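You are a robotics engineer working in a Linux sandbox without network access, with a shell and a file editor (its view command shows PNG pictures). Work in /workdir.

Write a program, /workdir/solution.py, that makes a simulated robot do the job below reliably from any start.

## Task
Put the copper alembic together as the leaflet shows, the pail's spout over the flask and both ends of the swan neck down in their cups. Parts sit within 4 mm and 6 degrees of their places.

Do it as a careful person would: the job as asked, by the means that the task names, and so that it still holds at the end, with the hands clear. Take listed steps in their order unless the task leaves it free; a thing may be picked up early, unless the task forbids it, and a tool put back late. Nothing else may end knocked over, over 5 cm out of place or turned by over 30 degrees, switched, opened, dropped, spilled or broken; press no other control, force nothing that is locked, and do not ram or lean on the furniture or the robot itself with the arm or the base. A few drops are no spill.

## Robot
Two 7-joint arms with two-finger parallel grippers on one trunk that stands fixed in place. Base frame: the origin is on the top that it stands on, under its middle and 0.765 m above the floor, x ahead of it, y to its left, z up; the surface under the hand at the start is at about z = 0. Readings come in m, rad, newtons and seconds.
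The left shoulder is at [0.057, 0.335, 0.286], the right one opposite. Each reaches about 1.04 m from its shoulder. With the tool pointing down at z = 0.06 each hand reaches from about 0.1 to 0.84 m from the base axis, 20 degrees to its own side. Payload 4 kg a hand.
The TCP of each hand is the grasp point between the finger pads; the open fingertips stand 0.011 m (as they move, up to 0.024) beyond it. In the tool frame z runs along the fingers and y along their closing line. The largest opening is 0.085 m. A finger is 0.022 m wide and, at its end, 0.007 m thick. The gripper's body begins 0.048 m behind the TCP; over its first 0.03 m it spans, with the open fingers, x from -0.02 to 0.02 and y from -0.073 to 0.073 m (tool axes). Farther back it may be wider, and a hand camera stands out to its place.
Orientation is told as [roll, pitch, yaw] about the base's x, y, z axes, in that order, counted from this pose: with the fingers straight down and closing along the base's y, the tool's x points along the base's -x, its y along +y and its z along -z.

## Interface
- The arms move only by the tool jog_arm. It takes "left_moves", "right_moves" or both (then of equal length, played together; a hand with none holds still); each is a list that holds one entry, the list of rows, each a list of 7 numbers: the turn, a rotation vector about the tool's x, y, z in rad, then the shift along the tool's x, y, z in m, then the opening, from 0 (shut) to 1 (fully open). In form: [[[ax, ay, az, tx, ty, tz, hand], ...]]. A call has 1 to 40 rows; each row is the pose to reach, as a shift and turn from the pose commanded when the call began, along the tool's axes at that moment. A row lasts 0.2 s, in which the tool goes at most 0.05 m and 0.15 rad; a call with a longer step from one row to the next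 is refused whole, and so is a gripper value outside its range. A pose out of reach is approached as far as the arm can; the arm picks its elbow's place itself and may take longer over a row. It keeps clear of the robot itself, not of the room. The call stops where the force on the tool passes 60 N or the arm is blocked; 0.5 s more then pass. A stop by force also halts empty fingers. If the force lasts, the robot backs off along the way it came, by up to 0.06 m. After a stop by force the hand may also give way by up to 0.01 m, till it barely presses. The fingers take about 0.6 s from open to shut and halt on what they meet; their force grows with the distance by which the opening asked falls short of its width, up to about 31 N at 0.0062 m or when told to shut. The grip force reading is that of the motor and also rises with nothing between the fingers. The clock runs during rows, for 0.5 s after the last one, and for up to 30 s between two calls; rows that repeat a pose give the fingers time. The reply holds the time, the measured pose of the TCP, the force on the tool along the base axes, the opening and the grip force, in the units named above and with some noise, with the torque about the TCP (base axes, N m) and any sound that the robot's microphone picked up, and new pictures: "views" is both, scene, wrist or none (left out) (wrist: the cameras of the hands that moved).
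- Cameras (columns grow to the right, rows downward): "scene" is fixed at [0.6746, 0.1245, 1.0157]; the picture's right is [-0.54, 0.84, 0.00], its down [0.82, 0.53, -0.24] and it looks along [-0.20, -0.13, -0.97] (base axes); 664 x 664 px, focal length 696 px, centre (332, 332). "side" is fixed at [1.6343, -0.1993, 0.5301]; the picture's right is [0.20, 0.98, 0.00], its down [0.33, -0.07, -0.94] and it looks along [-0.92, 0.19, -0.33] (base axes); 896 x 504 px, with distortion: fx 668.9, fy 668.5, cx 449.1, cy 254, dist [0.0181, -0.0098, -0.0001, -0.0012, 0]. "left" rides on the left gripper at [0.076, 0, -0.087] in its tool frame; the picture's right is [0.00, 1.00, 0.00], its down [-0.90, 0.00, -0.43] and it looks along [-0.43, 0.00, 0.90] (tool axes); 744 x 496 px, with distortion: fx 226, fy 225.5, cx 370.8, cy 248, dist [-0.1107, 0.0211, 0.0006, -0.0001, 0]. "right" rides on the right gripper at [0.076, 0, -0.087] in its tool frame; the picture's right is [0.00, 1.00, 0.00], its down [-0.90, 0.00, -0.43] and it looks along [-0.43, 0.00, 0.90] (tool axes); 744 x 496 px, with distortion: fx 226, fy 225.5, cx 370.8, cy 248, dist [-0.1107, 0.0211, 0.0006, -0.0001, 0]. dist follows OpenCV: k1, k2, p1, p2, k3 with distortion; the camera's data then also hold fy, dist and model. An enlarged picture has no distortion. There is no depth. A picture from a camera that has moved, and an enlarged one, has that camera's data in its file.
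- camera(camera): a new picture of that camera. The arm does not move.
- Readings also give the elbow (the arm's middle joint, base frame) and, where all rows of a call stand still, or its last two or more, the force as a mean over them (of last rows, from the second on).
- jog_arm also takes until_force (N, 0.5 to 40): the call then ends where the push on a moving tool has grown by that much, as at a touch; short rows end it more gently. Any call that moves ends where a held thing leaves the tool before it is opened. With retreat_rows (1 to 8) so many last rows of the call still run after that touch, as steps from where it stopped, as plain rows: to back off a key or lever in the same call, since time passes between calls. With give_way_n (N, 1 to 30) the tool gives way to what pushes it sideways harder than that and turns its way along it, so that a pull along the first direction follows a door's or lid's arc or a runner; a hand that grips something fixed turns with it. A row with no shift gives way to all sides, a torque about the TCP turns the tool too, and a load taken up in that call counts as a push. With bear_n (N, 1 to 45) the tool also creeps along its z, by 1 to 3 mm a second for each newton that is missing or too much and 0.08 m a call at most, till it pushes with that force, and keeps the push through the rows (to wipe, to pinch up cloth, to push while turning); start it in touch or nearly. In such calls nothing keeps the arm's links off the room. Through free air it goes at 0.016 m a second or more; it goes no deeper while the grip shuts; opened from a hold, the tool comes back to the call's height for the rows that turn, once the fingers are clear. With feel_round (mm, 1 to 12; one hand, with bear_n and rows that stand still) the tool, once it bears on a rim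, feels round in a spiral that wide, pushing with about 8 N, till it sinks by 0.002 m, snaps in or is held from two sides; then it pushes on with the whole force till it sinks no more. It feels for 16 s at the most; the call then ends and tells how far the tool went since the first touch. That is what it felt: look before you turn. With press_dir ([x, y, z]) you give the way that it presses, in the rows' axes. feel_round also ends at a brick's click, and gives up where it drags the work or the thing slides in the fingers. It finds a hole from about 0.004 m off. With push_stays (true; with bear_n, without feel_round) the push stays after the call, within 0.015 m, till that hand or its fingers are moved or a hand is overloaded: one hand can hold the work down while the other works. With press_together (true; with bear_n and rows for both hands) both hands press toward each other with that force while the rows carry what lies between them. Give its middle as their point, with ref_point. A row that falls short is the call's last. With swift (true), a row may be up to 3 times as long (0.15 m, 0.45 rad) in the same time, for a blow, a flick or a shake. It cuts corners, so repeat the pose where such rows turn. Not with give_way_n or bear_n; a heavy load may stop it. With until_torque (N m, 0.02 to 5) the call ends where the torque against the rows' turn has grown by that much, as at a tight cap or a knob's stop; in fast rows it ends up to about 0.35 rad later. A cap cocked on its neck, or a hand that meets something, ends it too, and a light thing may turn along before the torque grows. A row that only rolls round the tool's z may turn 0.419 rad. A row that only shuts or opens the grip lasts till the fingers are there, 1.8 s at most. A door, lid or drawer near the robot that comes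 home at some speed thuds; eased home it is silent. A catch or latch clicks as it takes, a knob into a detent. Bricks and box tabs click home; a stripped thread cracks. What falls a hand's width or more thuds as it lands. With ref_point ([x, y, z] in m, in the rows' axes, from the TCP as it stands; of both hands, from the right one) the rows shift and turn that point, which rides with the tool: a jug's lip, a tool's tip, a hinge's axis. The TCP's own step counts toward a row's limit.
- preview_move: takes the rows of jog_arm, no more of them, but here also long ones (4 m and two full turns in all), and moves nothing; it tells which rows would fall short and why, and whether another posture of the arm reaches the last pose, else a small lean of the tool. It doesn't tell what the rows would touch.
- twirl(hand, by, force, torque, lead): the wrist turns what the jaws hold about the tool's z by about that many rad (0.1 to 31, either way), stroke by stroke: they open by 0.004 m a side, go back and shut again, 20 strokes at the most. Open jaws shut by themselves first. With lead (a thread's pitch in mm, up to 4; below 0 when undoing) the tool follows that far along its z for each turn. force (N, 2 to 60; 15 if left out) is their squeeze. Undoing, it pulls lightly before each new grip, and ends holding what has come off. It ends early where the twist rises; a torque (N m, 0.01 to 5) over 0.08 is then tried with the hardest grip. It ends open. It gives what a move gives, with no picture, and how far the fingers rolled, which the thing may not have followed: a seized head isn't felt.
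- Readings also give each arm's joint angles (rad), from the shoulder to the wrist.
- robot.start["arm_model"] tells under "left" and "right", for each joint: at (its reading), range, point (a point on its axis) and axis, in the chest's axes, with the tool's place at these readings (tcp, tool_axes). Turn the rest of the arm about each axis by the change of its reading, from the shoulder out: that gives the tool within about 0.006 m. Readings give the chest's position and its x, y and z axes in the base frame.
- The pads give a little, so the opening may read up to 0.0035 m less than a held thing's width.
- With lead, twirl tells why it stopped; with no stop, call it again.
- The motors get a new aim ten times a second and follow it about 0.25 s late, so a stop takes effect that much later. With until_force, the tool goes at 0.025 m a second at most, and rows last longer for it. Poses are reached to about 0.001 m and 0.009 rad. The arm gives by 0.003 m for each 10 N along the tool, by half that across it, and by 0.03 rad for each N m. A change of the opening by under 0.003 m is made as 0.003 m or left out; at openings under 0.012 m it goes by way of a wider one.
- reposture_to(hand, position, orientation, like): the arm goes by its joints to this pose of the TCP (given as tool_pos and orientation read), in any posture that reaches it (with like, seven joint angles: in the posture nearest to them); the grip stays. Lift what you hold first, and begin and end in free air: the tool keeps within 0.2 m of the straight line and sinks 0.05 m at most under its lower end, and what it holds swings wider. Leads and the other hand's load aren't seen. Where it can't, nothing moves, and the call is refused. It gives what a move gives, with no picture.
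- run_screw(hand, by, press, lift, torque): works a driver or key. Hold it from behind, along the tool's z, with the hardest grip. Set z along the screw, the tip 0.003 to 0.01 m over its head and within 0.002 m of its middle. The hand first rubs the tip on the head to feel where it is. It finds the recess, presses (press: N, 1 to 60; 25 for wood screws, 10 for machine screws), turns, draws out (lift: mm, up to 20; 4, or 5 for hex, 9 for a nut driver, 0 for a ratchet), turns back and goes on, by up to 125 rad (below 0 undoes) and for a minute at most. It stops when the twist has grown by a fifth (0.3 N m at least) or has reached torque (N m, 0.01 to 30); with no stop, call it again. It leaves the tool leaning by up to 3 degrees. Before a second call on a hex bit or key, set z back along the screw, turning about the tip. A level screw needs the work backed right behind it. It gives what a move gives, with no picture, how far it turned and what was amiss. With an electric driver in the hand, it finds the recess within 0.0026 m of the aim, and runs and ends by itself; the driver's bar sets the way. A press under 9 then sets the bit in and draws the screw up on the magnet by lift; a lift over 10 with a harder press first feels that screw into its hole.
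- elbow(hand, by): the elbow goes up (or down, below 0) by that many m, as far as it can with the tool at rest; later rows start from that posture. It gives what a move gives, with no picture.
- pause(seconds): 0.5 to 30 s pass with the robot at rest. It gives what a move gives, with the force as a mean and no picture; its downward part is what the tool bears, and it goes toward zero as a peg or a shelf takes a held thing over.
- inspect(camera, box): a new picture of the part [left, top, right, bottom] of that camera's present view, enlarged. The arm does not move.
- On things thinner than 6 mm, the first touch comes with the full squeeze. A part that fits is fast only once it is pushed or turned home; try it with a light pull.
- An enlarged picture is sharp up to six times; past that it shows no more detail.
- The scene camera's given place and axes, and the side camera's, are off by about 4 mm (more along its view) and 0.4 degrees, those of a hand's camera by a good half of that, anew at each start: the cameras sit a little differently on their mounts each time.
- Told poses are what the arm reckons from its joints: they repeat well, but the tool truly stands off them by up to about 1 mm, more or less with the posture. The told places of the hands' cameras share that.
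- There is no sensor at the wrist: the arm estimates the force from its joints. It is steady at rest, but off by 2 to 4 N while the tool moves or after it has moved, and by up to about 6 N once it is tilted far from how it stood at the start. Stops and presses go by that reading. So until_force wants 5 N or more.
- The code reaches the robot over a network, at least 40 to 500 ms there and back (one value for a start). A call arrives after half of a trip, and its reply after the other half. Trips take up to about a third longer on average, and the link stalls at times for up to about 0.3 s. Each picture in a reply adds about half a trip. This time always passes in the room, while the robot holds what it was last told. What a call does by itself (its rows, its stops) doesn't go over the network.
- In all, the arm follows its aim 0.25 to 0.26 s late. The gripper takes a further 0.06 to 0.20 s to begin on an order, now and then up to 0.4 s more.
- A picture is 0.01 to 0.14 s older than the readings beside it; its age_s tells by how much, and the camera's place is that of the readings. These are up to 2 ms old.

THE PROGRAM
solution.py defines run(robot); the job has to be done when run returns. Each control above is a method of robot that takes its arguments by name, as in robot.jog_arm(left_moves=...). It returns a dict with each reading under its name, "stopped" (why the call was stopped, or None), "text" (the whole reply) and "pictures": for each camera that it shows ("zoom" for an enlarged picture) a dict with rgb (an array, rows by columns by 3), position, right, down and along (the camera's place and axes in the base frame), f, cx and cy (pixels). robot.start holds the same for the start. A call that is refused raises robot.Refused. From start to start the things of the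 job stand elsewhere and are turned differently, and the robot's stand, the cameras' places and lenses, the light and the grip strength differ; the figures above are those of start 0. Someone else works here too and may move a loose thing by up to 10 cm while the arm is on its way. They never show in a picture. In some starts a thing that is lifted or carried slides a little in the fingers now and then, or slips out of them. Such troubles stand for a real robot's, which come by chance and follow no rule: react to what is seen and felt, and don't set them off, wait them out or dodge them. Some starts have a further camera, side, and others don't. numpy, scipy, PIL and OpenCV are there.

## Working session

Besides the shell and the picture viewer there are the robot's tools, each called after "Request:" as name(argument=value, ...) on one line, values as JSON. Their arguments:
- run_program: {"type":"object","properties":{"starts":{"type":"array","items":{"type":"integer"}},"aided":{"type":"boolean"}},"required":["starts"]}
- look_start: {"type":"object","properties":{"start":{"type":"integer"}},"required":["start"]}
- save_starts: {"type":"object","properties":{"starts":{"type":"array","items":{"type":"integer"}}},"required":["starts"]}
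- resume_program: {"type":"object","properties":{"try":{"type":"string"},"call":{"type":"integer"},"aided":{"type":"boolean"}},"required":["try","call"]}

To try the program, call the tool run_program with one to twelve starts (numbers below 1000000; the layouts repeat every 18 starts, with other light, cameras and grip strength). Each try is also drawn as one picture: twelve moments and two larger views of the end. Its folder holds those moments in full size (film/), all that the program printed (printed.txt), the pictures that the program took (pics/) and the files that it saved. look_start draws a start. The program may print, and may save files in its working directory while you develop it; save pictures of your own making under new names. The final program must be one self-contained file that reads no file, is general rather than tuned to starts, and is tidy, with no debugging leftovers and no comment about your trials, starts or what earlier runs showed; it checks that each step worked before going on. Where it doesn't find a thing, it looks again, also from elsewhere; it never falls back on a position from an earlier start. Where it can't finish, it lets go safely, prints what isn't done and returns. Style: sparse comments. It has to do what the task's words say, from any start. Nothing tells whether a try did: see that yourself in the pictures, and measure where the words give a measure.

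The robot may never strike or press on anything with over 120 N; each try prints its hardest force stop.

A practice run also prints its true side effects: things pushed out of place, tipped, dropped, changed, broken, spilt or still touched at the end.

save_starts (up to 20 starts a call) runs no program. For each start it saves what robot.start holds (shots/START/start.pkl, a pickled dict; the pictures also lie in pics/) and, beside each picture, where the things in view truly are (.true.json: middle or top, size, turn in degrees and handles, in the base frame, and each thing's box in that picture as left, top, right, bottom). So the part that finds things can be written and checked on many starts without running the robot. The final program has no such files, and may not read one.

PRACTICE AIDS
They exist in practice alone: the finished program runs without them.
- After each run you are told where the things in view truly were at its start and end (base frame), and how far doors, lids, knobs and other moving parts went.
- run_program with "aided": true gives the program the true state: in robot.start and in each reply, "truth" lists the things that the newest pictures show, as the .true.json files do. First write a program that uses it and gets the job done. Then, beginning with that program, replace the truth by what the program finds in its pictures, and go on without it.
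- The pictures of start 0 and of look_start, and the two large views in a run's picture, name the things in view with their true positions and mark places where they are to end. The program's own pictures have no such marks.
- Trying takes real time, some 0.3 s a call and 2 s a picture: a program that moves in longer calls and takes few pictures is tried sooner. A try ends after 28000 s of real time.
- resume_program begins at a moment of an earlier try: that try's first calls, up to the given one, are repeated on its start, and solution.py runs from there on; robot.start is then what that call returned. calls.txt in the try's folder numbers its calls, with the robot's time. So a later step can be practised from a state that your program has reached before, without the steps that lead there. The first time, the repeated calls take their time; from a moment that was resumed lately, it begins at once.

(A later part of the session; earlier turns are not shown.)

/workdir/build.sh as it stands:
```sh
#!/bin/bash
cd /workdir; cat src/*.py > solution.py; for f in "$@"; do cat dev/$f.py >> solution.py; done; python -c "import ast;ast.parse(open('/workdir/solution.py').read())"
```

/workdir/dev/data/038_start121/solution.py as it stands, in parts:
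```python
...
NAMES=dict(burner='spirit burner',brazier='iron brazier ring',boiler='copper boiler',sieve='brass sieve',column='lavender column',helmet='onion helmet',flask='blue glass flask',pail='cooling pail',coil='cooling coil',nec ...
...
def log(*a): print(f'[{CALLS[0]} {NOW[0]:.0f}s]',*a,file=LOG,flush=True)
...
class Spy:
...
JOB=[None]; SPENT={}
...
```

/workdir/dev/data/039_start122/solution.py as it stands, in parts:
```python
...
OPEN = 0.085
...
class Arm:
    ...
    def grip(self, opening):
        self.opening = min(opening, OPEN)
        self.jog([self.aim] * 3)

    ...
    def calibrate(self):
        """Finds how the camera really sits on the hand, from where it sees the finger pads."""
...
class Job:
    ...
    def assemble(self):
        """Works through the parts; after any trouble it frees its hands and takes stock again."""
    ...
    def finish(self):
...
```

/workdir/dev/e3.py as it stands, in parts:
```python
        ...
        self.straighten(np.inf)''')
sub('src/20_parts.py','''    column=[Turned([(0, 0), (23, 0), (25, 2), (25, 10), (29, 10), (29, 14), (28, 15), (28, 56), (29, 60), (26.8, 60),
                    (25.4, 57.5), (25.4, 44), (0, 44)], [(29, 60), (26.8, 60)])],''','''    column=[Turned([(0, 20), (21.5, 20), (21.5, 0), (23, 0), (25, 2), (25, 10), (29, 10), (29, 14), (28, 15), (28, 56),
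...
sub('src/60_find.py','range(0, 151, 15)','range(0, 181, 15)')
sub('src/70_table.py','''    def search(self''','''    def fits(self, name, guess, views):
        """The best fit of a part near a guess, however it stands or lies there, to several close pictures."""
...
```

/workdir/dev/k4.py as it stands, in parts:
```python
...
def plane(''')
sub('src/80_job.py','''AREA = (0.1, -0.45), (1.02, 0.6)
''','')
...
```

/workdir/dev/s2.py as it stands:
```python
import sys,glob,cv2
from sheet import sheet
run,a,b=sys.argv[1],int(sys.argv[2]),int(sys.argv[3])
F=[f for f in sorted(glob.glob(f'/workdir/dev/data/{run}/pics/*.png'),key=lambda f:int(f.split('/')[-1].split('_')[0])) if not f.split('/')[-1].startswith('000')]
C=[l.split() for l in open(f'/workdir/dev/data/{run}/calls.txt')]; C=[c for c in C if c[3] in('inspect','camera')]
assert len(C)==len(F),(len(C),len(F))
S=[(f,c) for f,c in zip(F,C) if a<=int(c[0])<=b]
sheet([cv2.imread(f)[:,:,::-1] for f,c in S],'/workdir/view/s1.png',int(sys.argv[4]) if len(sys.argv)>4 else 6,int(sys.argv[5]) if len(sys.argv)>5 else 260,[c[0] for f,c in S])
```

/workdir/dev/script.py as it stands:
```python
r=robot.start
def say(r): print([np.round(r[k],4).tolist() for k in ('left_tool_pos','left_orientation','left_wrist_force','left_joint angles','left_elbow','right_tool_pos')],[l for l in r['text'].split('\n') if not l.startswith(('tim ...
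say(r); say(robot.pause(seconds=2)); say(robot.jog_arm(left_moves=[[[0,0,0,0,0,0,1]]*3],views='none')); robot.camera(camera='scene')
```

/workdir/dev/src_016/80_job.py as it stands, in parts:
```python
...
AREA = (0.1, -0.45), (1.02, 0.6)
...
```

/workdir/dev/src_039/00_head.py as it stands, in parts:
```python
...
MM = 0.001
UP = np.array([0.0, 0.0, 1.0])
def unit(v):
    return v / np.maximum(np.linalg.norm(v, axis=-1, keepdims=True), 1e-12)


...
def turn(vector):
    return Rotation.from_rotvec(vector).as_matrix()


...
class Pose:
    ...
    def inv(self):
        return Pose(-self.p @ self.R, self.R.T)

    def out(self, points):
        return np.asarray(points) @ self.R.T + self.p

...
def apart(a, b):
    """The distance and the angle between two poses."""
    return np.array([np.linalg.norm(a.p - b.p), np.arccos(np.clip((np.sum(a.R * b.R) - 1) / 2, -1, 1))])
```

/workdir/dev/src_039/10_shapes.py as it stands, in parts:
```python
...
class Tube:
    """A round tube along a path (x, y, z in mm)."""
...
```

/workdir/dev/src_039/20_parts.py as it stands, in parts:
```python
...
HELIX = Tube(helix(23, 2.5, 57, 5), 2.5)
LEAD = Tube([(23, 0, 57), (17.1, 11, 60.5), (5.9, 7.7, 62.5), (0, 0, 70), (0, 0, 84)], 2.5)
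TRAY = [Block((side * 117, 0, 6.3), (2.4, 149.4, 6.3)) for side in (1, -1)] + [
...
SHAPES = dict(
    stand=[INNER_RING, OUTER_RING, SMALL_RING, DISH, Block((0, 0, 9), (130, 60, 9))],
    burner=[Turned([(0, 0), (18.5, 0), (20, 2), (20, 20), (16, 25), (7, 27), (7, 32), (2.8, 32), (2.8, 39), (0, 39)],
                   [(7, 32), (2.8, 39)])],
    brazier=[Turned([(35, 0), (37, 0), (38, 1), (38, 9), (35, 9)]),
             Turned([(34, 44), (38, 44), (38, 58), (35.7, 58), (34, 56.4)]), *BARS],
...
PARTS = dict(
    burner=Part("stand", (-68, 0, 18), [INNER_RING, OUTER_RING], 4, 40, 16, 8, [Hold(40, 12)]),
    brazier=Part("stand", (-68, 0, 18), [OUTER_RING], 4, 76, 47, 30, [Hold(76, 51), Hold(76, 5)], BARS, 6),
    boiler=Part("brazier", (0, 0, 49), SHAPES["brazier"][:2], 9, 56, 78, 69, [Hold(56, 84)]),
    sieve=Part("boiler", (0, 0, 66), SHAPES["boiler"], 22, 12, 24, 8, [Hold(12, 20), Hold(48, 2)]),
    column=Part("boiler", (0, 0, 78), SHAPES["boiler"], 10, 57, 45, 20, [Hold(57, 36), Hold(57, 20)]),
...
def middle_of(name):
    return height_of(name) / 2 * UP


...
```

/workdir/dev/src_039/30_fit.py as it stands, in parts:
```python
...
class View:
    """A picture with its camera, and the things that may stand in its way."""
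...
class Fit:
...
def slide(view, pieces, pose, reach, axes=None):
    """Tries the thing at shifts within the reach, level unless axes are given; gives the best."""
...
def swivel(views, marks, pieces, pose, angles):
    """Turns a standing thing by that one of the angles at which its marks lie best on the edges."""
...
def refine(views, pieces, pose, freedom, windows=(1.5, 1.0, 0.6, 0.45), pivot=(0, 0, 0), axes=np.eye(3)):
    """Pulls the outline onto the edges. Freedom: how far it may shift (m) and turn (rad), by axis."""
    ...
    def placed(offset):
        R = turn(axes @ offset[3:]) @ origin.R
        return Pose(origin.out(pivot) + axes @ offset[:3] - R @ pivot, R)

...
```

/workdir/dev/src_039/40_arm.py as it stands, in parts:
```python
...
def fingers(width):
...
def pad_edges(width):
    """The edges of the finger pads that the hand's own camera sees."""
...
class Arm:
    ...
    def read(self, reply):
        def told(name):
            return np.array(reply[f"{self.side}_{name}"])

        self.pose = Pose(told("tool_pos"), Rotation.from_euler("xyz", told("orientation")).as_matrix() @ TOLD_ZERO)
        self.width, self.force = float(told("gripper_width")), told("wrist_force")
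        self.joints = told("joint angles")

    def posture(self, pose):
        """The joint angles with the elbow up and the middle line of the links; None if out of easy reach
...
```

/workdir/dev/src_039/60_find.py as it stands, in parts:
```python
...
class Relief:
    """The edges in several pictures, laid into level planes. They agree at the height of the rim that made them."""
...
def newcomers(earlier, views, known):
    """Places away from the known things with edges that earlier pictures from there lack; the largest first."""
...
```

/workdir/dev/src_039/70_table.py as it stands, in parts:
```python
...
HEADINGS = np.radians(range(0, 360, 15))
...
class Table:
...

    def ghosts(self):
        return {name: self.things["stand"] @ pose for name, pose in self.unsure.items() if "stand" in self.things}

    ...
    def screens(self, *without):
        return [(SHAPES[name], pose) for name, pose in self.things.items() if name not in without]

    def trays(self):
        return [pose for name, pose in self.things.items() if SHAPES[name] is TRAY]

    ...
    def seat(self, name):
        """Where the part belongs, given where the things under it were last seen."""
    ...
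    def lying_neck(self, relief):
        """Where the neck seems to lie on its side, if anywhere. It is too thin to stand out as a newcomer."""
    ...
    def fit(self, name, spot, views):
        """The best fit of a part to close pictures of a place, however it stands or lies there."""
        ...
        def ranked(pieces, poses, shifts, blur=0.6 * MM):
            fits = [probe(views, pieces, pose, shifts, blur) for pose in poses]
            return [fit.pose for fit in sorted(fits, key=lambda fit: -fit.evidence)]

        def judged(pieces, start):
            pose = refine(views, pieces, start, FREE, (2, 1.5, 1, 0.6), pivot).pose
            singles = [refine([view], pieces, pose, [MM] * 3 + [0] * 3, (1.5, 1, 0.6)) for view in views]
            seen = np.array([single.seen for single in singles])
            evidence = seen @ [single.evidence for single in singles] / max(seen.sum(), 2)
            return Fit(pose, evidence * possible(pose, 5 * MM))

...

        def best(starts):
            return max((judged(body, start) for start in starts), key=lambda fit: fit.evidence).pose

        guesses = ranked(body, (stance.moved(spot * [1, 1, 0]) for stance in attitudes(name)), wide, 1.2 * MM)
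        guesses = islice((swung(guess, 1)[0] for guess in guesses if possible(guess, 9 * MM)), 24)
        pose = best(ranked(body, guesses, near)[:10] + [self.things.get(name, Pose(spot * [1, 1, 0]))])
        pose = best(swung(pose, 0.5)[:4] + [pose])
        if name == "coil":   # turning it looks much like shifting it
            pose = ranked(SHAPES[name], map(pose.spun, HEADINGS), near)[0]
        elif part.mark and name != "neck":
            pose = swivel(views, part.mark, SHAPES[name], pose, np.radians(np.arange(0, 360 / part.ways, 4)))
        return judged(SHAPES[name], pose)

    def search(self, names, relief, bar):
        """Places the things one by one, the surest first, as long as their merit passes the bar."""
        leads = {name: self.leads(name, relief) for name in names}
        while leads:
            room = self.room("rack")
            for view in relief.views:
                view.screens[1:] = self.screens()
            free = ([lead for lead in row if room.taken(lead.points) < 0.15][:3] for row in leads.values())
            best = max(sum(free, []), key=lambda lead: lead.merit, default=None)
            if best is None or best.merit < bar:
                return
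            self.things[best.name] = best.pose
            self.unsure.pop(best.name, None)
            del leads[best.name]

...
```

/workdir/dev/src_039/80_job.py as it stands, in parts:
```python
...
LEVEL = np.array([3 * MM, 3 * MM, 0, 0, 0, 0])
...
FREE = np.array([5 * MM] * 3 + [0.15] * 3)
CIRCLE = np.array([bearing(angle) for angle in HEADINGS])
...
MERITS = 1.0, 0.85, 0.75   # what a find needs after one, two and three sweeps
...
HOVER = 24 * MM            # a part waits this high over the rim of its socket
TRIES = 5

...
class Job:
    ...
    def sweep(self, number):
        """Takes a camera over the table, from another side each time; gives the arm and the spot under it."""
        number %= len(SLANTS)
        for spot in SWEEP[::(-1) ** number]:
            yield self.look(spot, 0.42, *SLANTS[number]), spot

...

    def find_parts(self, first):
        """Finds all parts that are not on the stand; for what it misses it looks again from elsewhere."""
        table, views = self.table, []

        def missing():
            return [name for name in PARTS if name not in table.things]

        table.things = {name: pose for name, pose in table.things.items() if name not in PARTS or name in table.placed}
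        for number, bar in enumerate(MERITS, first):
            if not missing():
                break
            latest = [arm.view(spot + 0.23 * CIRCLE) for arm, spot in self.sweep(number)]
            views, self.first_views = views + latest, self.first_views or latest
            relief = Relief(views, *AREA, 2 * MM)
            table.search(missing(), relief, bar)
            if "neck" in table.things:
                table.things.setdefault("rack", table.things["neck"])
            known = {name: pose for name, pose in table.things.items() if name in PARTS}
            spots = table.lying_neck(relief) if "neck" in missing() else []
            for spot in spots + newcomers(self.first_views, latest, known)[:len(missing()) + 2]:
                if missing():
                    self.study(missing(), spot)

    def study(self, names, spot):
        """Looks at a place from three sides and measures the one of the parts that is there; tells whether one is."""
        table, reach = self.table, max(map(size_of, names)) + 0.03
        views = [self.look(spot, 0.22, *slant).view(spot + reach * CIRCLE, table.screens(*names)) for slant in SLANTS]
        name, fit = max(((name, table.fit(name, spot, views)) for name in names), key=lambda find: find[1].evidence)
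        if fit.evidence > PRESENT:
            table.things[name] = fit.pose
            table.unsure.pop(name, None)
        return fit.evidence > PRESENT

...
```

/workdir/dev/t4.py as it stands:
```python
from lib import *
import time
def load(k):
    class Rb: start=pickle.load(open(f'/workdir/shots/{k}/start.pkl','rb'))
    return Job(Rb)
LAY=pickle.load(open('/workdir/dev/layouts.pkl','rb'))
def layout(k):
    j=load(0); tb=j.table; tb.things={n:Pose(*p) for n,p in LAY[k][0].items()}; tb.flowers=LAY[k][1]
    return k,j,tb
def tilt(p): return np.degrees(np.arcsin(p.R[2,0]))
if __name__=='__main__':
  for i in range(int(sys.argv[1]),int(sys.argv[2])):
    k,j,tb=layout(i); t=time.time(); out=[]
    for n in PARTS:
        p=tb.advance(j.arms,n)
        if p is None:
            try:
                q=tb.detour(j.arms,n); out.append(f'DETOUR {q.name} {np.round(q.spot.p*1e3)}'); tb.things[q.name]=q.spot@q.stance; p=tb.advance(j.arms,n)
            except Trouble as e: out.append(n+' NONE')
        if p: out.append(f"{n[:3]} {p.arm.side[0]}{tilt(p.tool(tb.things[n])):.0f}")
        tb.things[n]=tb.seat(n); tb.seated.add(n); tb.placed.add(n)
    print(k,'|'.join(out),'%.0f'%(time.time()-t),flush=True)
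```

View /workdir/view/s1a.png

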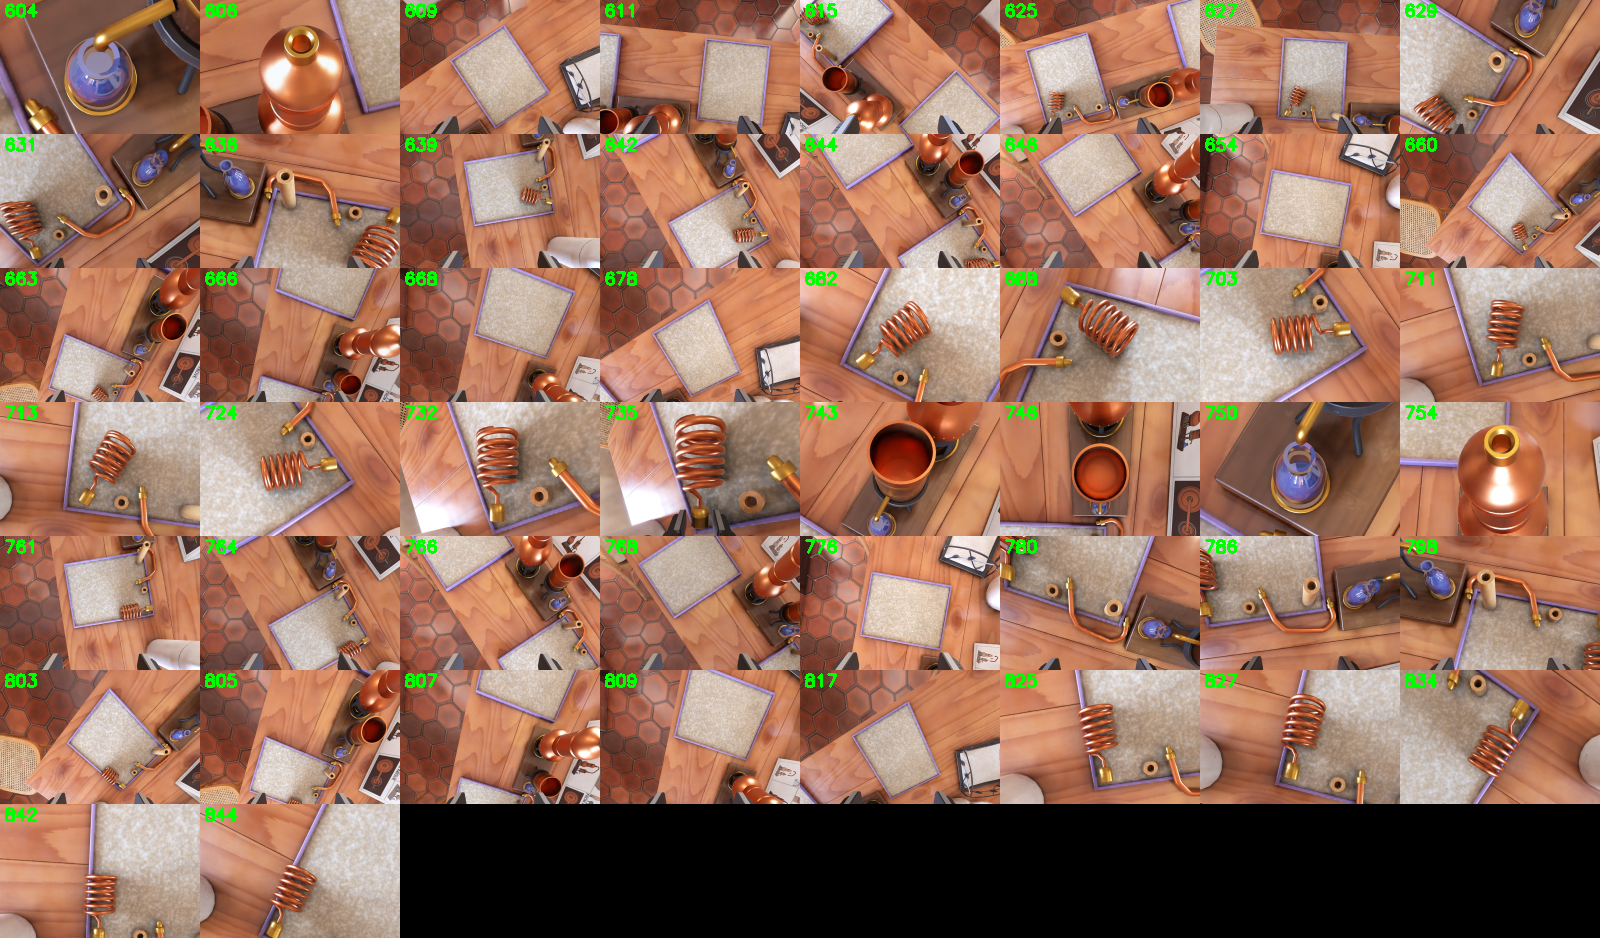

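View /workdir/view/s1b.png

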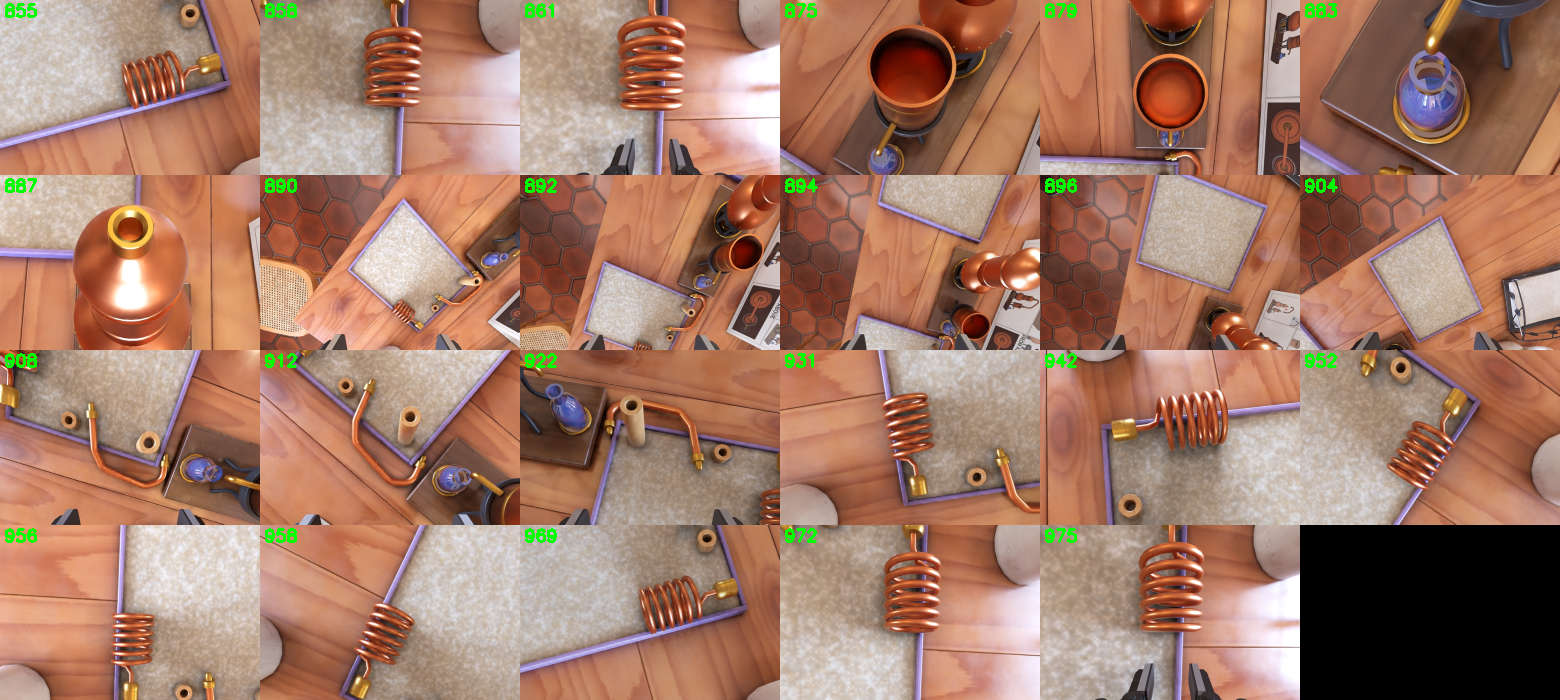

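```bash
cd /workdir/dev && cat resume.py; cat data/039_start128/pics/996_zoom.json | tr -d '\n ' | cut -c1-600; echo; ls *.py | tr '\n' ' '; grep -h "STUDY coil" data/*/log.txt | cut -c1-140 | awk '$NF' | grep -v "lean [0-9] " | head -30; cat drop.py
```

```text
# ---- experiment: go on from a moment of an earlier try
def restore(robot, source, call):
    for side in ('left','right'): robot.start['pictures'][side]=robot.camera(camera=side)['pictures'][side]
    spy=Spy(robot); job=JOB[0]=Job(spy)
    rec=[r for r in pickle.load(open(f'/workdir/runs/{source}/recs.pkl','rb')) if r['call']<=call][-1]; st=rec['state']
    for k,t in rec['truth'].items(): TRUTH.setdefault(k,t)
    job.table.things={n:Pose(*p) for n,p in st['things'].items()}; job.table.flowers=st['flowers']
    for arm in job.arms:
        arm.lens=Pose(*st['lens'][arm.side]); arm.unwind=arm.calibrate=lambda:None
    for n in PARTS:
        if n in job.table.things and PARTS[n].base in (*job.table.seated,'stand') and apart(job.table.seat(n),job.table.things[n])[0]<0.004:
            job.table.seated.add(n); job.table.placed.add(n)
    log('RESTORED',job.table.seated)
    return job
def run(robot):
    try: exec(open('/workdir/dev/script.py').read(),globals(),dict(robot=robot))
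    except Exception: log(traceback.format_exc()[-900:]); print('EXC',traceback.format_exc()[-400:])
    pickle.dump(RECS,open('recs.pkl','wb'))
{"position":[0.2191,0.2643,0.3173],"right":[0.5753,-0.8179,-0.0034],"down":[-0.7889,-0.5561,0.2616],"along":[-0.2159,-0.1479,-0.9652],"f":702.3,"cx":374.5,"cy":465.6,"age_s":0.039}

aid.py ba.py c1.py c2.py c3.py c4.py c5.py c6.py c7.py collect.py drop.py e1.py e2.py e3.py ed.py empty.py end034.py exp_base.py f1.py f10.py f118.py f118b.py f2.py f3.py f4.py f5.py f6.py f7.py f8.py f9.py g1.py g2.py g3.py g4.py g5.py g6.py grid.py h1.py h10.py h2.py h3.py h4.py h5.py h6.py h7.py h8.py h9.py i1.py i2.py i3.py i4.py k1.py k10.py k11.py k12.py k13.py k2.py k3.py k4.py k5.py k6.py k7.py k8.py k9.py lib.py mont.py n1.py n2.py n3.py n4.py n5.py n6.py neck.py opt.py p1.py p6.py pailturn.py rep.py resume.py s1.py s2.py script.py sheet.py slip.py slips.py t1.py t2.py t3.py t4.py t5.py t6.py t7.py t8.py t9.py tab.py tail.py twist.py v1.py v2.py v3.py [386 1022s] STUDY coil e0.50 at [667. -98.  62.] lean 149 guess off 7 | truth err [ 368. -321.    1.] tilt 0 cpu 37
[405 1097s] STUDY coil e0.28 at [491. 131.  35.] lean 95 guess off 31 | truth err [192. -92. -26.] tilt 0 cpu 38
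[421 1162s] STUDY coil e0.23 at [578.  11.  37.] lean 120 guess off 34 | truth err [ 279. -212.  -24.] tilt 0 cpu 42
[532 1490s] STUDY coil e0.63 at [540.  19.  55.] lean 159 guess off 5 | truth err [ 241. -204.   -6.] tilt 0 cpu 43
[810 2272s] STUDY coil e0.40 at [ 493. -331.   42.] lean 61 guess off 30 | truth err [ 194. -554.  -19.] tilt 0 cpu 43
[1071 2973s] STUDY coil e0.35 at [417.  27.  28.] lean 94 guess off 40 | truth err [ 118. -196.  -33.] tilt 0 cpu 44
[1317 3665s] STUDY coil e0.33 at [408.  31.  22.] lean 93 guess off 43 | truth err [ 109. -192.  -39.] tilt 0 cpu 40
[768 1928s] STUDY coil e0.82 at [380. 198.  34.] lean 90 guess off 11 | truth err [ 0. -0. -0.] tilt 90 cpu 41
[785 1996s] STUDY coil e0.82 at [380. 198.  34.] lean 90 guess off 0 | truth err [ 0.  0. -0.] tilt 90 cpu 50
[420 982s] STUDY coil e0.81 at [443. 118.  26.] lean 105 guess off 4 | truth err [ 0. -0.  0.] tilt 105 cpu 41
[435 1045s] STUDY coil e0.79 at [443. 118.  26.] lean 105 guess off 0 | truth err [ 0. -0.  0.] tilt 105 cpu 45
[224 502s] STUDY coil e0.35 at [ 854. -242.   31.] lean 101 guess off 8 | truth err [ 555. -465.  -30.] tilt 0 cpu 41
[377 897s] STUDY coil e0.00 at [ 575. -258.   24.] lean 114 guess off 3 | truth err [ 276. -481.  -37.] tilt 0 cpu 39
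[613 1543s] STUDY coil e0.36 at [381.  75.  30.] lean 105 guess off 51 | truth err [  82. -148.  -31.] tilt 0 cpu 41
[631 1613s] STUDY coil e0.32 at [ 379. -264.   24.] lean 96 guess off 22 | truth err [  80. -487.  -37.] tilt 0 cpu 34
[779 2020s] STUDY coil e0.34 at [ 376. -271.   32.] lean 94 guess off 25 | truth err [  77. -494.  -29.] tilt 0 cpu 45
[794 2086s] STUDY coil e0.00 at [438. 243.  51.] lean 170 guess off 43 | truth err [139.  20. -10.] tilt 0 cpu 52
[548 1448s] STUDY coil e0.76 at [448.  66.  49.] lean 64 guess off 6 | truth err [-1.  0. -0.] tilt 64 cpu 43
[666 1797s] STUDY coil e0.44 at [438.  48.  56.] lean 100 guess off 52 | truth err [-11. -18.   7.] tilt 64 cpu 32
[685 1874s] STUDY coil e0.00 at [423. 377.  21.] lean 89 guess off 32 | truth err [-26. 311. -28.] tilt 64 cpu 41
[756 2110s] STUDY coil e0.88 at [449.  66.  48.] lean 64 guess off 6 | truth err [-0. -0. -1.] tilt 64 cpu 43
[859 2469s] STUDY coil e0.81 at [448.  66.  49.] lean 64 guess off 1 | truth err [-1.  0. -0.] tilt 64 cpu 42
[593 1534s] STUDY coil e0.00 at [401. 152.  37.] lean 103 guess off 13 | truth err [-163.  -72.  -16.] tilt 0 cpu 45
[623 1664s] STUDY coil e0.00 at [385. 162.  35.] lean 54 guess off 38 | truth err [-179.  -62.  -18.] tilt 0 cpu 48
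[642 1741s] STUDY coil e0.00 at [474. 515.  31.] lean 84 guess off 40 | truth err [-90. 291. -22.] tilt 0 cpu 37
[659 1812s] STUDY coil e0.63 at [424. 333.  60.] lean 164 guess off 44 | truth err [-140.  109.    7.] tilt 0 cpu 50
[691 1930s] STUDY coil e0.27 at [150. 291.  26.] lean 89 guess off 14 | truth err [-414.   67.  -27.] tilt 0 cpu 48
[780 2219s] STUDY coil e0.00 at [375. 167.  31.] lean 12 guess off 43 | truth err [-189.  -57.  -22.] tilt 0 cpu 40
[905 2602s] STUDY coil e0.43 at [400. 152.  40.] lean 99 guess off 17 | truth err [-164.  -72.  -13.] tilt 0 cpu 39
[1011 2943s] STUDY coil e0.00 at [416. 180.  19.] lean 89 guess off 24 | truth err [-148.  -44.  -34.] tilt 0 cpu 46

# ---- experiment: let parts fall at random places, take the close views
def assemble(self):
    rng=np.random.default_rng(int(self.robot.start['right_tool_pos'][0]*1e6)); table=self.table
    for arm in self.arms: arm.unwind(); arm.calibrate()
    self.find_furniture(0); self.find_parts(0)
    for name in ('burner','flask','brazier','pail'):
        table.things['keep']=table.things[name]; keep=table.things.pop('keep')
        for swing,_ in SLANTS:
            table.things[name]=table.seat(name)
            try: self.sits(name,self.look(table.things[name].p+height_of(name)*UP,0.16,swing,0.08))
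            except Trouble: pass
        table.things[name]=keep
    for name in PARTS:
        try:
            if TRUTH[NAMES[name]]['tilt']>3: continue
            if name!='neck': table.things[name]=true_pose(name)
            room=table.room(name); home=table.things[name]
            for _ in range(300):
                p=home.p+rng.uniform(0,1)*(table.things['stand'].p-home.p)+rng.normal(0,0.05,3); p[2]=table.floor(p)
                if room.lift(skin(name,8*MM)*[1.3,1.3,1]+p,0.004)<0.016:
                    plan=next(table.plans(self.arms,name,[(Pose(p+0.06*UP),[Pose(R=turn(rng.uniform(0.6,1.1)*bearing(a))@home.R) for a in rng.uniform(0,6.28,6)])]),None)
                    if plan: break
            self.take(plan); arm=plan.arm
            self.travel(arm,plan.tool(plan.spot@plan.stance),plan.load); self.carried=None
            arm.grip(OPEN); arm.go(arm.aim.moved(0.08*UP)); self.robot.pause(seconds=3); self.robot.camera(camera=arm.side); self.robot.camera(camera='scene')
            t=TRUTH[NAMES[name]]; log('DROP',name,t['centre'],t['tilt'])
            if t['centre'][2]>0 and not self.study([name],np.array([*t['centre'][:2]+rng.normal(0,0.008,2),0.02])):
                table.things[name]=Pose(t['centre'])@Pose(-middle_of(name))
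        except (Trouble,self.robot.Refused) as e:
            log('trouble',e)
            try: self.free_hands()
            except Trouble: pass
Job.assemble=assemble
```

```bash
cd /workdir/dev && cat > un.py <<'E'
from t4 import *
def unaided(run):
    F=[f for f in sorted(glob.glob(f'/workdir/dev/data/{run}/pics/*.png'),key=lambda f:int(f.split('/')[-1].split('_')[0])) if not f.split('/')[-1].startswith('000')]
    C=[l.split() for l in open(f'/workdir/dev/data/{run}/calls.txt')]; C=[int(c[0]) for c in C if c[3] in('inspect','camera')]
    P=dict(zip(C,F)); nominal=load(0).arms[0].lens
    def pic(c):
        p=json.load(open(P[c][:-3]+'json')); p['rgb']=cv2.imread(P[c])[:,:,::-1].copy(); return p
    lens=[]
    for c in C[:2]:
        v=View(pic(c),nominal); e=pad_edges(0.085)
        pose=slide(v,e,slide(v,e,Pose(),15*MM,np.eye(3)),3*MM,np.eye(3)); f=refine([v],e,pose,[3*MM]*3+[0.004]*3,(0.8,0.6,0.4)); lens.append(f.pose.inv()@nominal)
    def view(c,a,screens=()):
        p=pic(c); t=View(p).camera@nominal.inv()
        return View(p,t@lens[a],[(fingers(0.085),t),*screens])
    return view,C
def built(k,upto):
    k,j,tb=layout(k)
    for n in list(PARTS)[:upto]: tb.things[n]=tb.seat(n); tb.seated.add(n); tb.placed.add(n)
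    for n in list(PARTS)[upto:]: del tb.things[n]
    return j,tb
def aim(views):
    A=np.zeros((3,3)); b=np.zeros(3)
    for v in views:
        d=unit(v.camera.R@np.r_[(v.size/2-v.centre)/v.focal,1]); M=np.eye(3)-np.outer(d,d); A+=M; b+=M@v.camera.p
    return np.linalg.solve(A,b)
E
cat > u1.py <<'E'
from un import *
view,C=unaided('039_start128'); j,tb=built(2,8); ims=[]
for cs in [(495,499,508),(682,688,703),(825,827,834),(842,844,855),(931,942,952),(956,958,969)][int(sys.argv[1])::2]:
    nominal=j.arms[0].lens
    arms=[0 if j.arms[0].posture(view(c,0).camera@nominal.inv()) else 1 for c in cs]
    V=[view(c,a,tb.screens()) for c,a in zip(cs,arms)]; spot=aim(V); t=time.time(); f=tb.fit('coil',spot,V)
    print(cs,arms,np.round(spot*1e3),'e%.2f'%f.evidence,np.round(f.pose.out(middle_of('coil'))*1e3),f.pose.R[:,2],'%.0fs'%(time.time()-t),flush=True)
E
(OMP_NUM_THREADS=1 python u1.py 0 & OMP_NUM_THREADS=1 python u1.py 1; wait)
```

```text
(495, 499, 508) [0, 0, 0] [272. 183.  20.] e0.58 [241. 231.  38.] [-0.91 -0.41 -0.03] 40s
(682, 688, 703) [0, 1, 0] [255. 236.  18.] e0.73 [238. 232.  33.] [-0.95 -0.32 -0.01] 40s
(842, 844, 855) [0, 0, 0] [255. 302.  38.] e0.77 [219. 262.  31.] [-0.7  -0.71  0.01] 37s
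(825, 827, 834) [0, 0, 1] [224. 268.  37.] e0.00 [219. 263.  26.] [-0.7  -0.71 -0.01] 38s
(931, 942, 952) [0, 1, 1] [223. 265.  12.] e0.00 [216. 264.  27.] [-0.68 -0.73 -0.04] 39s
(956, 958, 969) [0, 0, 0] [251. 301.  41.] e0.72 [251. 294.  30.] [ 0.7   0.71 -0.01] 40s
```

```bash
cd /workdir && python - <<'E'
p='src/70_table.py'; s=open(p).read()
old=s[s.index('        if name == "coil":   # turning it looks'):s.index('    def search(self')]
new='''        if name == "coil":   # its windings look the same from both ends, and turning them looks like shifting them
            ends = (ranked(SHAPES[name], map(end.spun, HEADINGS), near)[0] for end in (pose, pose @ END_FOR_END))
            pose = max(ends, key=lambda end: refine(views, SHAPES[name][::2], end, FREE / 4, pivot=pivot).evidence)
        elif part.mark and name != "neck":
            pose = swivel(views, part.mark, SHAPES[name], pose, np.radians(np.arange(0, 360 / part.ways, 4)))
        return judged(SHAPES[name], pose)

'''
s=s.replace(old,new); open(p,'w').write(s)
p='src/20_parts.py'; s=open(p).read()
s=s.replace("""LEAD = Tube(""","""END_FOR_END = Pose(59.5 * MM * UP, turn([np.pi, 0, 0]))
LEAD = Tube(""")
open(p,'w').write(s)
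E
cd dev; cat > u2.py <<'E'
from un import *
import itertools, t4, lib
_r=refine
def spy(views,pieces,*a,**k):
    f=_r(views,pieces,*a,**k)
    if len(pieces)==2 and pieces[1] is LEAD: print('   end e%.2f'%f.evidence,f.pose.R[:,2],end='')
    return f
lib.refine=spy
view,C=unaided('039_start128'); j,tb=built(2,8); ims=[]
for cs in [(495,499,508),(682,688,703),(825,827,834),(842,844,855),(931,942,952),(956,958,969)][int(sys.argv[1])::2]:
    arms=[0,0,1] if cs[1]-cs[0]<8 else [0,1,1]
    V=[view(c,a,tb.screens()) for c,a in zip(cs,arms)]; spot=aim(V); t=time.time(); f=tb.fit('coil',spot,V)
    print('\n',cs,arms,np.round(spot*1e3),'e%.2f'%f.evidence,np.round(f.pose.out(middle_of('coil'))*1e3),f.pose.R[:,2],'%.0fs'%(time.time()-t),flush=True)
E
(OMP_NUM_THREADS=1 python u2.py 0 > o0.txt & OMP_NUM_THREADS=1 python u2.py 1; wait; cat o0.txt)
```

```text
   end e0.63 [-0.95 -0.32  0.02]   end e0.30 [0.94 0.33 0.01]
 (682, 688, 703) [0, 0, 1] [252. 237.  17.] e0.72 [236. 237.  32.] [-0.95 -0.33 -0.  ] 40s
   end e0.35 [0.69 0.72 0.06]   end e0.62 [-0.71 -0.71 -0.01]
 (842, 844, 855) [0, 0, 1] [254. 302.  30.] e0.00 [219. 263.  27.] [-0.7  -0.72 -0.03] 39s
   end e0.41 [0.7  0.71 0.01]   end e0.77 [-0.7  -0.71 -0.01]
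 (956, 958, 969) [0, 0, 1] [251. 301.  32.] e0.72 [219. 262.  29.] [-0.69 -0.72 -0.02] 38s
   end e0.25 [-0.86 -0.51 -0.08]   end e0.31 [0.87 0.5  0.07]
 (495, 499, 508) [0, 0, 1] [272. 184.  12.] e0.00 [280. 251.  36.] [0.87 0.49 0.08] 39s
   end e0.56 [-0.69 -0.72 -0.02]   end e0.37 [0.69 0.73 0.05]
 (825, 827, 834) [0, 0, 1] [224. 268.  37.] e0.00 [219. 263.  26.] [-0.7  -0.71 -0.01] 38s
   end e0.50 [-0.66 -0.75 -0.06]   end e0.39 [0.67 0.73 0.08]
 (931, 942, 952) [0, 1, 1] [223. 265.  12.] e0.00 [216. 264.  27.] [-0.68 -0.73 -0.04] 37s
```

```bash
cd /workdir/dev; cat > u3.py <<'E'
from un import *
view,C=unaided('039_start128'); j,tb=built(2,8); ims=[]
print((view(931,0).camera.inv()@view(931,1).camera).p*1e3)
tray=[p for p in tb.trays() if p.p[1]>0][0]
for c in (495,499,508,682,688,703,825,827,834,842,844,855,931,942,952,956,958,969):
    o=[]
    for a in (0,1):
        v=view(c,a); P=SHAPES['rack'][1:]; f=refine([v],P,slide(v,P,tb.things['rack'],10*MM),LEVEL); o.append((f.pose.p-tb.things['rack'].p)[:2]*1e3)
    t=v.camera@j.arms[0].lens.inv()
    print(c,v.camera.p,*o,'%.2f'%f.evidence,[bool(a.posture(t)) for a in j.arms])
E
OMP_NUM_THREADS=1 python u3.py; sed -n '923,956p' data/039_start128/calls.txt | awk '{printf "%s:%s:%s ",$1,$2,substr($4,1,3)}'
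```

```text
[2.13 2.66 6.32]
495 [0.26 0.18 0.31] [0.63 0.45] [-3.71  1.83] 0.99 [False, False]
499 [0.24 0.15 0.23] [ 0.25 -0.55] [-0.76 -4.18] 1.17 [True, False]
508 [0.26 0.3  0.27] [-0.37  1.86] [-1.96  5.99] 1.04 [False, False]
682 [0.24 0.2  0.24] [-2.94  4.79] [-2.18  1.01] 1.09 [True, True]
688 [0.36 0.17 0.24] [-5.57 -0.84] [-0.24  0.57] 0.76 [False, True]
703 [0.23 0.35 0.31] [-0.85  1.26] [-3.16  6.33] 1.06 [True, False]
825 [0.22 0.26 0.31] [0.46 0.86] [-2.09 -2.21] 1.02 [True, False]
827 [0.2  0.23 0.23] [-0.45  1.23] [-1.03 -1.69] 1.02 [True, False]
834 [0.23 0.31 0.23] [-1.    0.59] [-1.87  8.02] 1.09 [False, False]
842 [0.25 0.29 0.33] [1.13 1.17] [-0.61 -1.69] 1.21 [True, False]
844 [0.24 0.25 0.25] [0. 0.] [0. 0.] 0.00 [True, False]
855 [0.19 0.4  0.32] [-0.71  0.34] [-4.08  6.6 ] 0.91 [True, False]
931 [0.22 0.26 0.31] [0.2  1.31] [-2.58 -1.87] 0.83 [True, False]
942 [0.29 0.17 0.24] [-1.3  -0.63] [-0.61  0.49] 0.83 [False, True]
952 [0.23 0.31 0.23] [-1.04  0.59] [-2.1   8.05] 0.99 [False, False]
956 [0.25 0.29 0.33] [0.44 1.25] [-0.99 -1.66] 0.95 [True, False]
958 [0.24 0.25 0.25] [0. 0.] [0. 0.] 0.00 [True, False]
969 [0.19 0.4  0.33] [0.41 1.  ] [-4.02  6.6 ] 0.99 [True, False]
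923:2594.7:jog 924:2598.0:jog 925:2601.5:jog 926:2604.7:jog 927:2606.7:rep 928:2608.4:rep 929:2610.2:rep 930:2612.1:rep 931:2612.3:ins 932:2615.8:jog 933:2617.9:rep 934:2620.0:rep 935:2622.0:rep 936:2625.3:jog 937:2626.8:rep 938:2628.3:rep 939:2631.7:jog 940:2635.3:jog 941:2637.2:rep 942:2637.4:ins 943:2641.3:jog 944:2644.6:jog 945:2646.6:rep 946:2649.8:jog 947:2651.3:rep 948:2652.9:rep 949:2656.8:jog 950:2661.3:jog 951:2663.4:rep 952:2663.6:ins 953:2697.2:jog 954:2700.3:jog 955:2703.4:jog 956:2703.6:ins 
```

```bash
cd /workdir/dev; sed -i 's/    arms=\[0,0,1\].*/    arms=[int(c in (682,688,942)) for c in cs]/' u2.py; (OMP_NUM_THREADS=1 python u2.py 0 > o0.txt & OMP_NUM_THREADS=1 python u2.py 1; wait; cat o0.txt); echo OLD; export SRC=/workdir/dev/src_039; (OMP_NUM_THREADS=1 python u2.py 0 > o0.txt & OMP_NUM_THREADS=1 python u2.py 1; wait; cat o0.txt) | grep .
```

```text
   end e0.73 [-0.95 -0.32  0.03]   end e0.25 [ 0.94  0.33 -0.02]
 (682, 688, 703) [1, 1, 0] [255. 234.  16.] e0.74 [236. 233.  30.] [-0.95 -0.33  0.02] 38s
   end e0.86 [-0.7  -0.72  0.01]   end e0.30 [0.7  0.71 0.  ]
 (842, 844, 855) [0, 0, 0] [255. 302.  38.] e0.77 [219. 262.  31.] [-0.7  -0.71  0.01] 38s
   end e0.23 [ 0.71  0.71 -0.  ]   end e0.96 [-0.71 -0.7   0.01]
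 (956, 958, 969) [0, 0, 0] [251. 301.  41.] e0.78 [219. 262.  31.] [-0.7  -0.71  0.01] 37s
   end e0.46 [-0.92 -0.39 -0.03]   end e0.32 [0.91 0.42 0.05]
 (495, 499, 508) [0, 0, 0] [272. 183.  20.] e0.58 [241. 231.  38.] [-0.91 -0.41 -0.03] 39s
   end e0.38 [0.7  0.71 0.02]   end e0.72 [-0.71 -0.7  -0.01]
 (825, 827, 834) [0, 0, 0] [224. 267.  48.] e0.80 [219. 262.  31.] [-0.71 -0.7  -0.01] 38s
   end e0.37 [ 0.72  0.69 -0.03]   end e0.65 [-0.71 -0.71  0.01]
 (931, 942, 952) [0, 1, 0] [224. 263.  18.] e0.77 [219. 261.  30.] [-0.71 -0.7   0.01] 37s
OLD
 (682, 688, 703) [1, 1, 0] [255. 234.  16.] e0.74 [236. 233.  30.] [-0.95 -0.33  0.02] 36s
 (842, 844, 855) [0, 0, 0] [255. 302.  38.] e0.77 [219. 262.  31.] [-0.7  -0.71  0.01] 36s
 (956, 958, 969) [0, 0, 0] [251. 301.  41.] e0.72 [251. 294.  30.] [ 0.7   0.71 -0.01] 36s
 (495, 499, 508) [0, 0, 0] [272. 183.  20.] e0.58 [241. 231.  38.] [-0.91 -0.41 -0.03] 36s
 (825, 827, 834) [0, 0, 0] [224. 267.  48.] e0.73 [252. 295.  32.] [0.7  0.71 0.01] 36s
 (931, 942, 952) [0, 1, 0] [224. 263.  18.] e0.70 [251. 294.  29.] [0.71 0.71 0.  ] 36s
```

```bash
cd /workdir && python - <<'E'
p='src/80_job.py'; s=open(p).read()
old=s[s.index('    def find_parts(self, first):'):s.index('    def study(self, names, spot):')]
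new='''    def find_parts(self, first):
        """Finds all parts that are not on the stand; for what it misses it looks again from elsewhere."""
        table, views = self.table, []
        table.things = {name: pose for name, pose in table.things.items() if name not in PARTS or name in table.placed}
        for number, bar in enumerate(MERITS, first):
            if not table.missing():
                break
            latest = [arm.view(spot + 0.23 * CIRCLE) for arm, spot in self.sweep(number)]
            views, self.first_views = views + latest, self.first_views or latest
            relief = Relief(views, *AREA, 2 * MM)
            table.search(table.missing(), relief, bar)
            if "neck" in table.things:
                table.things.setdefault("rack", table.things["neck"])
            self.find_fallen(latest, table.lying_neck(relief) if "neck" in table.missing() else [])

    def find_fallen(self, views, hints):
        """Studies the places where something new lies. Each find may set a neighbour apart."""
        table, visited = self.table, []
        for _ in range(len(hints) + len(table.missing()) + 2):
            known = {name: pose for name, pose in table.things.items() if name in PARTS}
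            spots = [spot for spot in hints + newcomers(self.first_views, views, known)
                     if all(np.linalg.norm((spot - other)[:2]) > 0.015 for other in visited)]
            if not (spots and table.missing()):
                return
            visited.append(spots[0])
            self.study(table.missing(), spots[0])

'''
s=s.replace(old,new).replace("TRIES = 5","TRIES = 6"); open(p,'w').write(s)
p='src/70_table.py'; s=open(p).read()
s=s.replace("""    def ghosts(self):""","""    def missing(self):
        return [name for name in PARTS if name not in self.things]

    def ghosts(self):"""); open(p,'w').write(s)
E
grep inspect runs/039_start128/calls.txt | awk '$2<1200{printf "%s@%d ", $1,$2}'; cd dev; python s2.py 039_start128 415 490 6 260
```

```text
6@19 12@34 48@131 52@141 55@146 58@151 60@154 70@176 73@212 76@217 121@335 125@345 128@350 131@355 133@358 143@380 146@414 157@439 166@458 178@499 181@504 214@593 216@597 219@602 221@605 223@608 225@611 229@649 233@657 241@674 252@710 255@715 259@723 261@726 264@730 270@739 273@745 283@769 286@773 291@784 294@790 300@800 310@824 313@829 318@841 321@846 327@857 329@864 332@869 336@878 339@882 345@892 347@897 350@902 354@912 357@917 363@927 365@931 368@937 372@946 375@950 381@960 385@971 388@977 391@984 394@990 400@998 402@1003 404@1007 407@1012 410@1020 413@1025 419@1034 421@1037 424@1045 426@1048 428@1053 431@1058 439@1075 443@1082 447@1092 451@1101 454@1108 456@1111 458@1114 460@1117 467@1134 471@1173 477@1189 
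```

View /workdir/view/s1.png

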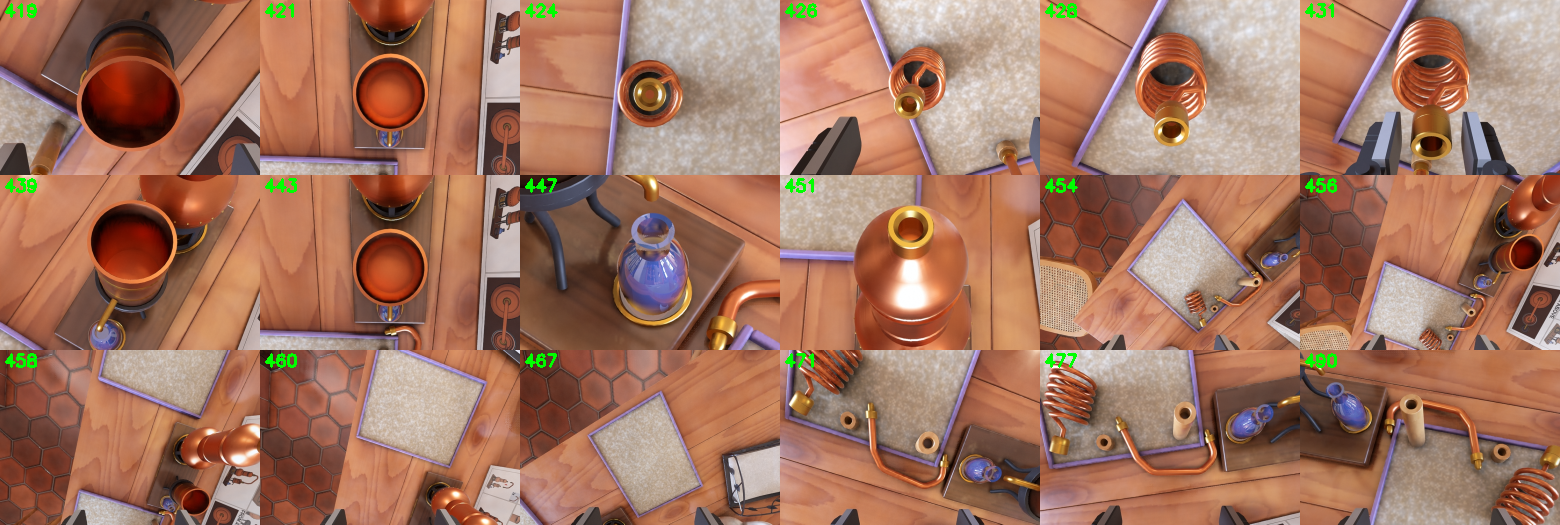

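```bash
cd /workdir && sed -n '428,439p' runs/039_start128/calls.txt | tr '\n' ';'; cat >> dev/resume.py <<'E'
def restore_unaided(robot, source, layout, count, first_calls):
    import glob, json
    for side in ('left','right'): robot.start['pictures'][side]=robot.camera(camera=side)['pictures'][side]
    spy=Spy(robot); job=JOB[0]=Job(spy); tb=job.table; spy.camera(camera='scene')
    for a in job.arms: log('ARM',a.side,a.pose.p*1e3,np.degrees(a.pose.yaw),a.width,a.force); a.unwind=lambda:None
    log(robot.start['text'][:300]); log({n:(TRUTH[m]['centre'],TRUTH[m]['tilt']) for n,m in NAMES.items() if m in TRUTH})
    L=pickle.load(open('/workdir/dev/layouts.pkl','rb'))[layout]
    tb.things={n:Pose(*p) for n,p in L[0].items()}; tb.flowers=L[1]
    for n in list(PARTS)[:count]: tb.things[n]=tb.seat(n); tb.seated.add(n); tb.placed.add(n)
    for a in job.arms:
        a.grip(OPEN); a.calibrate(); a.calibrate=lambda:None
    F=[f for f in sorted(glob.glob(f'/workdir/dev/data/{source}/pics/*.png'),key=lambda f:int(f.split('/')[-1].split('_')[0])) if not f.split('/')[-1].startswith('000')]
    C=[l.split() for l in open(f'/workdir/dev/data/{source}/calls.txt')]; P=dict(zip([int(c[0]) for c in C if c[3] in('inspect','camera')],F)); job.first_views=[]
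    for c,k in zip(first_calls,(0,0,0,0,1)):
        p=json.load(open(P[c][:-3]+'json')); p['rgb']=cv2.imread(P[c])[:,:,::-1].copy(); a=job.arms[k]
        t=View(p).camera@(a.pose.inv()@View(robot.camera(camera=a.side)['pictures'][a.side]).camera).inv()
        job.first_views.append(View(p,t@a.lens))
    return job
E
cat > dev/script.py <<'E'
job=restore_unaided(robot,'039_start128',2,8,(52,55,58,60,70))
job.assemble(); job.finish()
E
./build.sh tail resume; grep -c . solution.py; cd dev; python s2.py 039_start128 48 146 6 260
```

```text
428 1053.3 s inspect;429 1054.7 s jog_arm;430 1058.0 s jog_arm;431 1058.3 s inspect;432 1060.2 s jog_arm;433 1065.2 s jog_arm;434 1066.4 s jog_arm;435 1068.1 s jog_arm;436 1069.8 s jog_arm;437 1071.7 s jog_arm;438 1075.2 s jog_arm;439 1075.4 s inspect;1695
```

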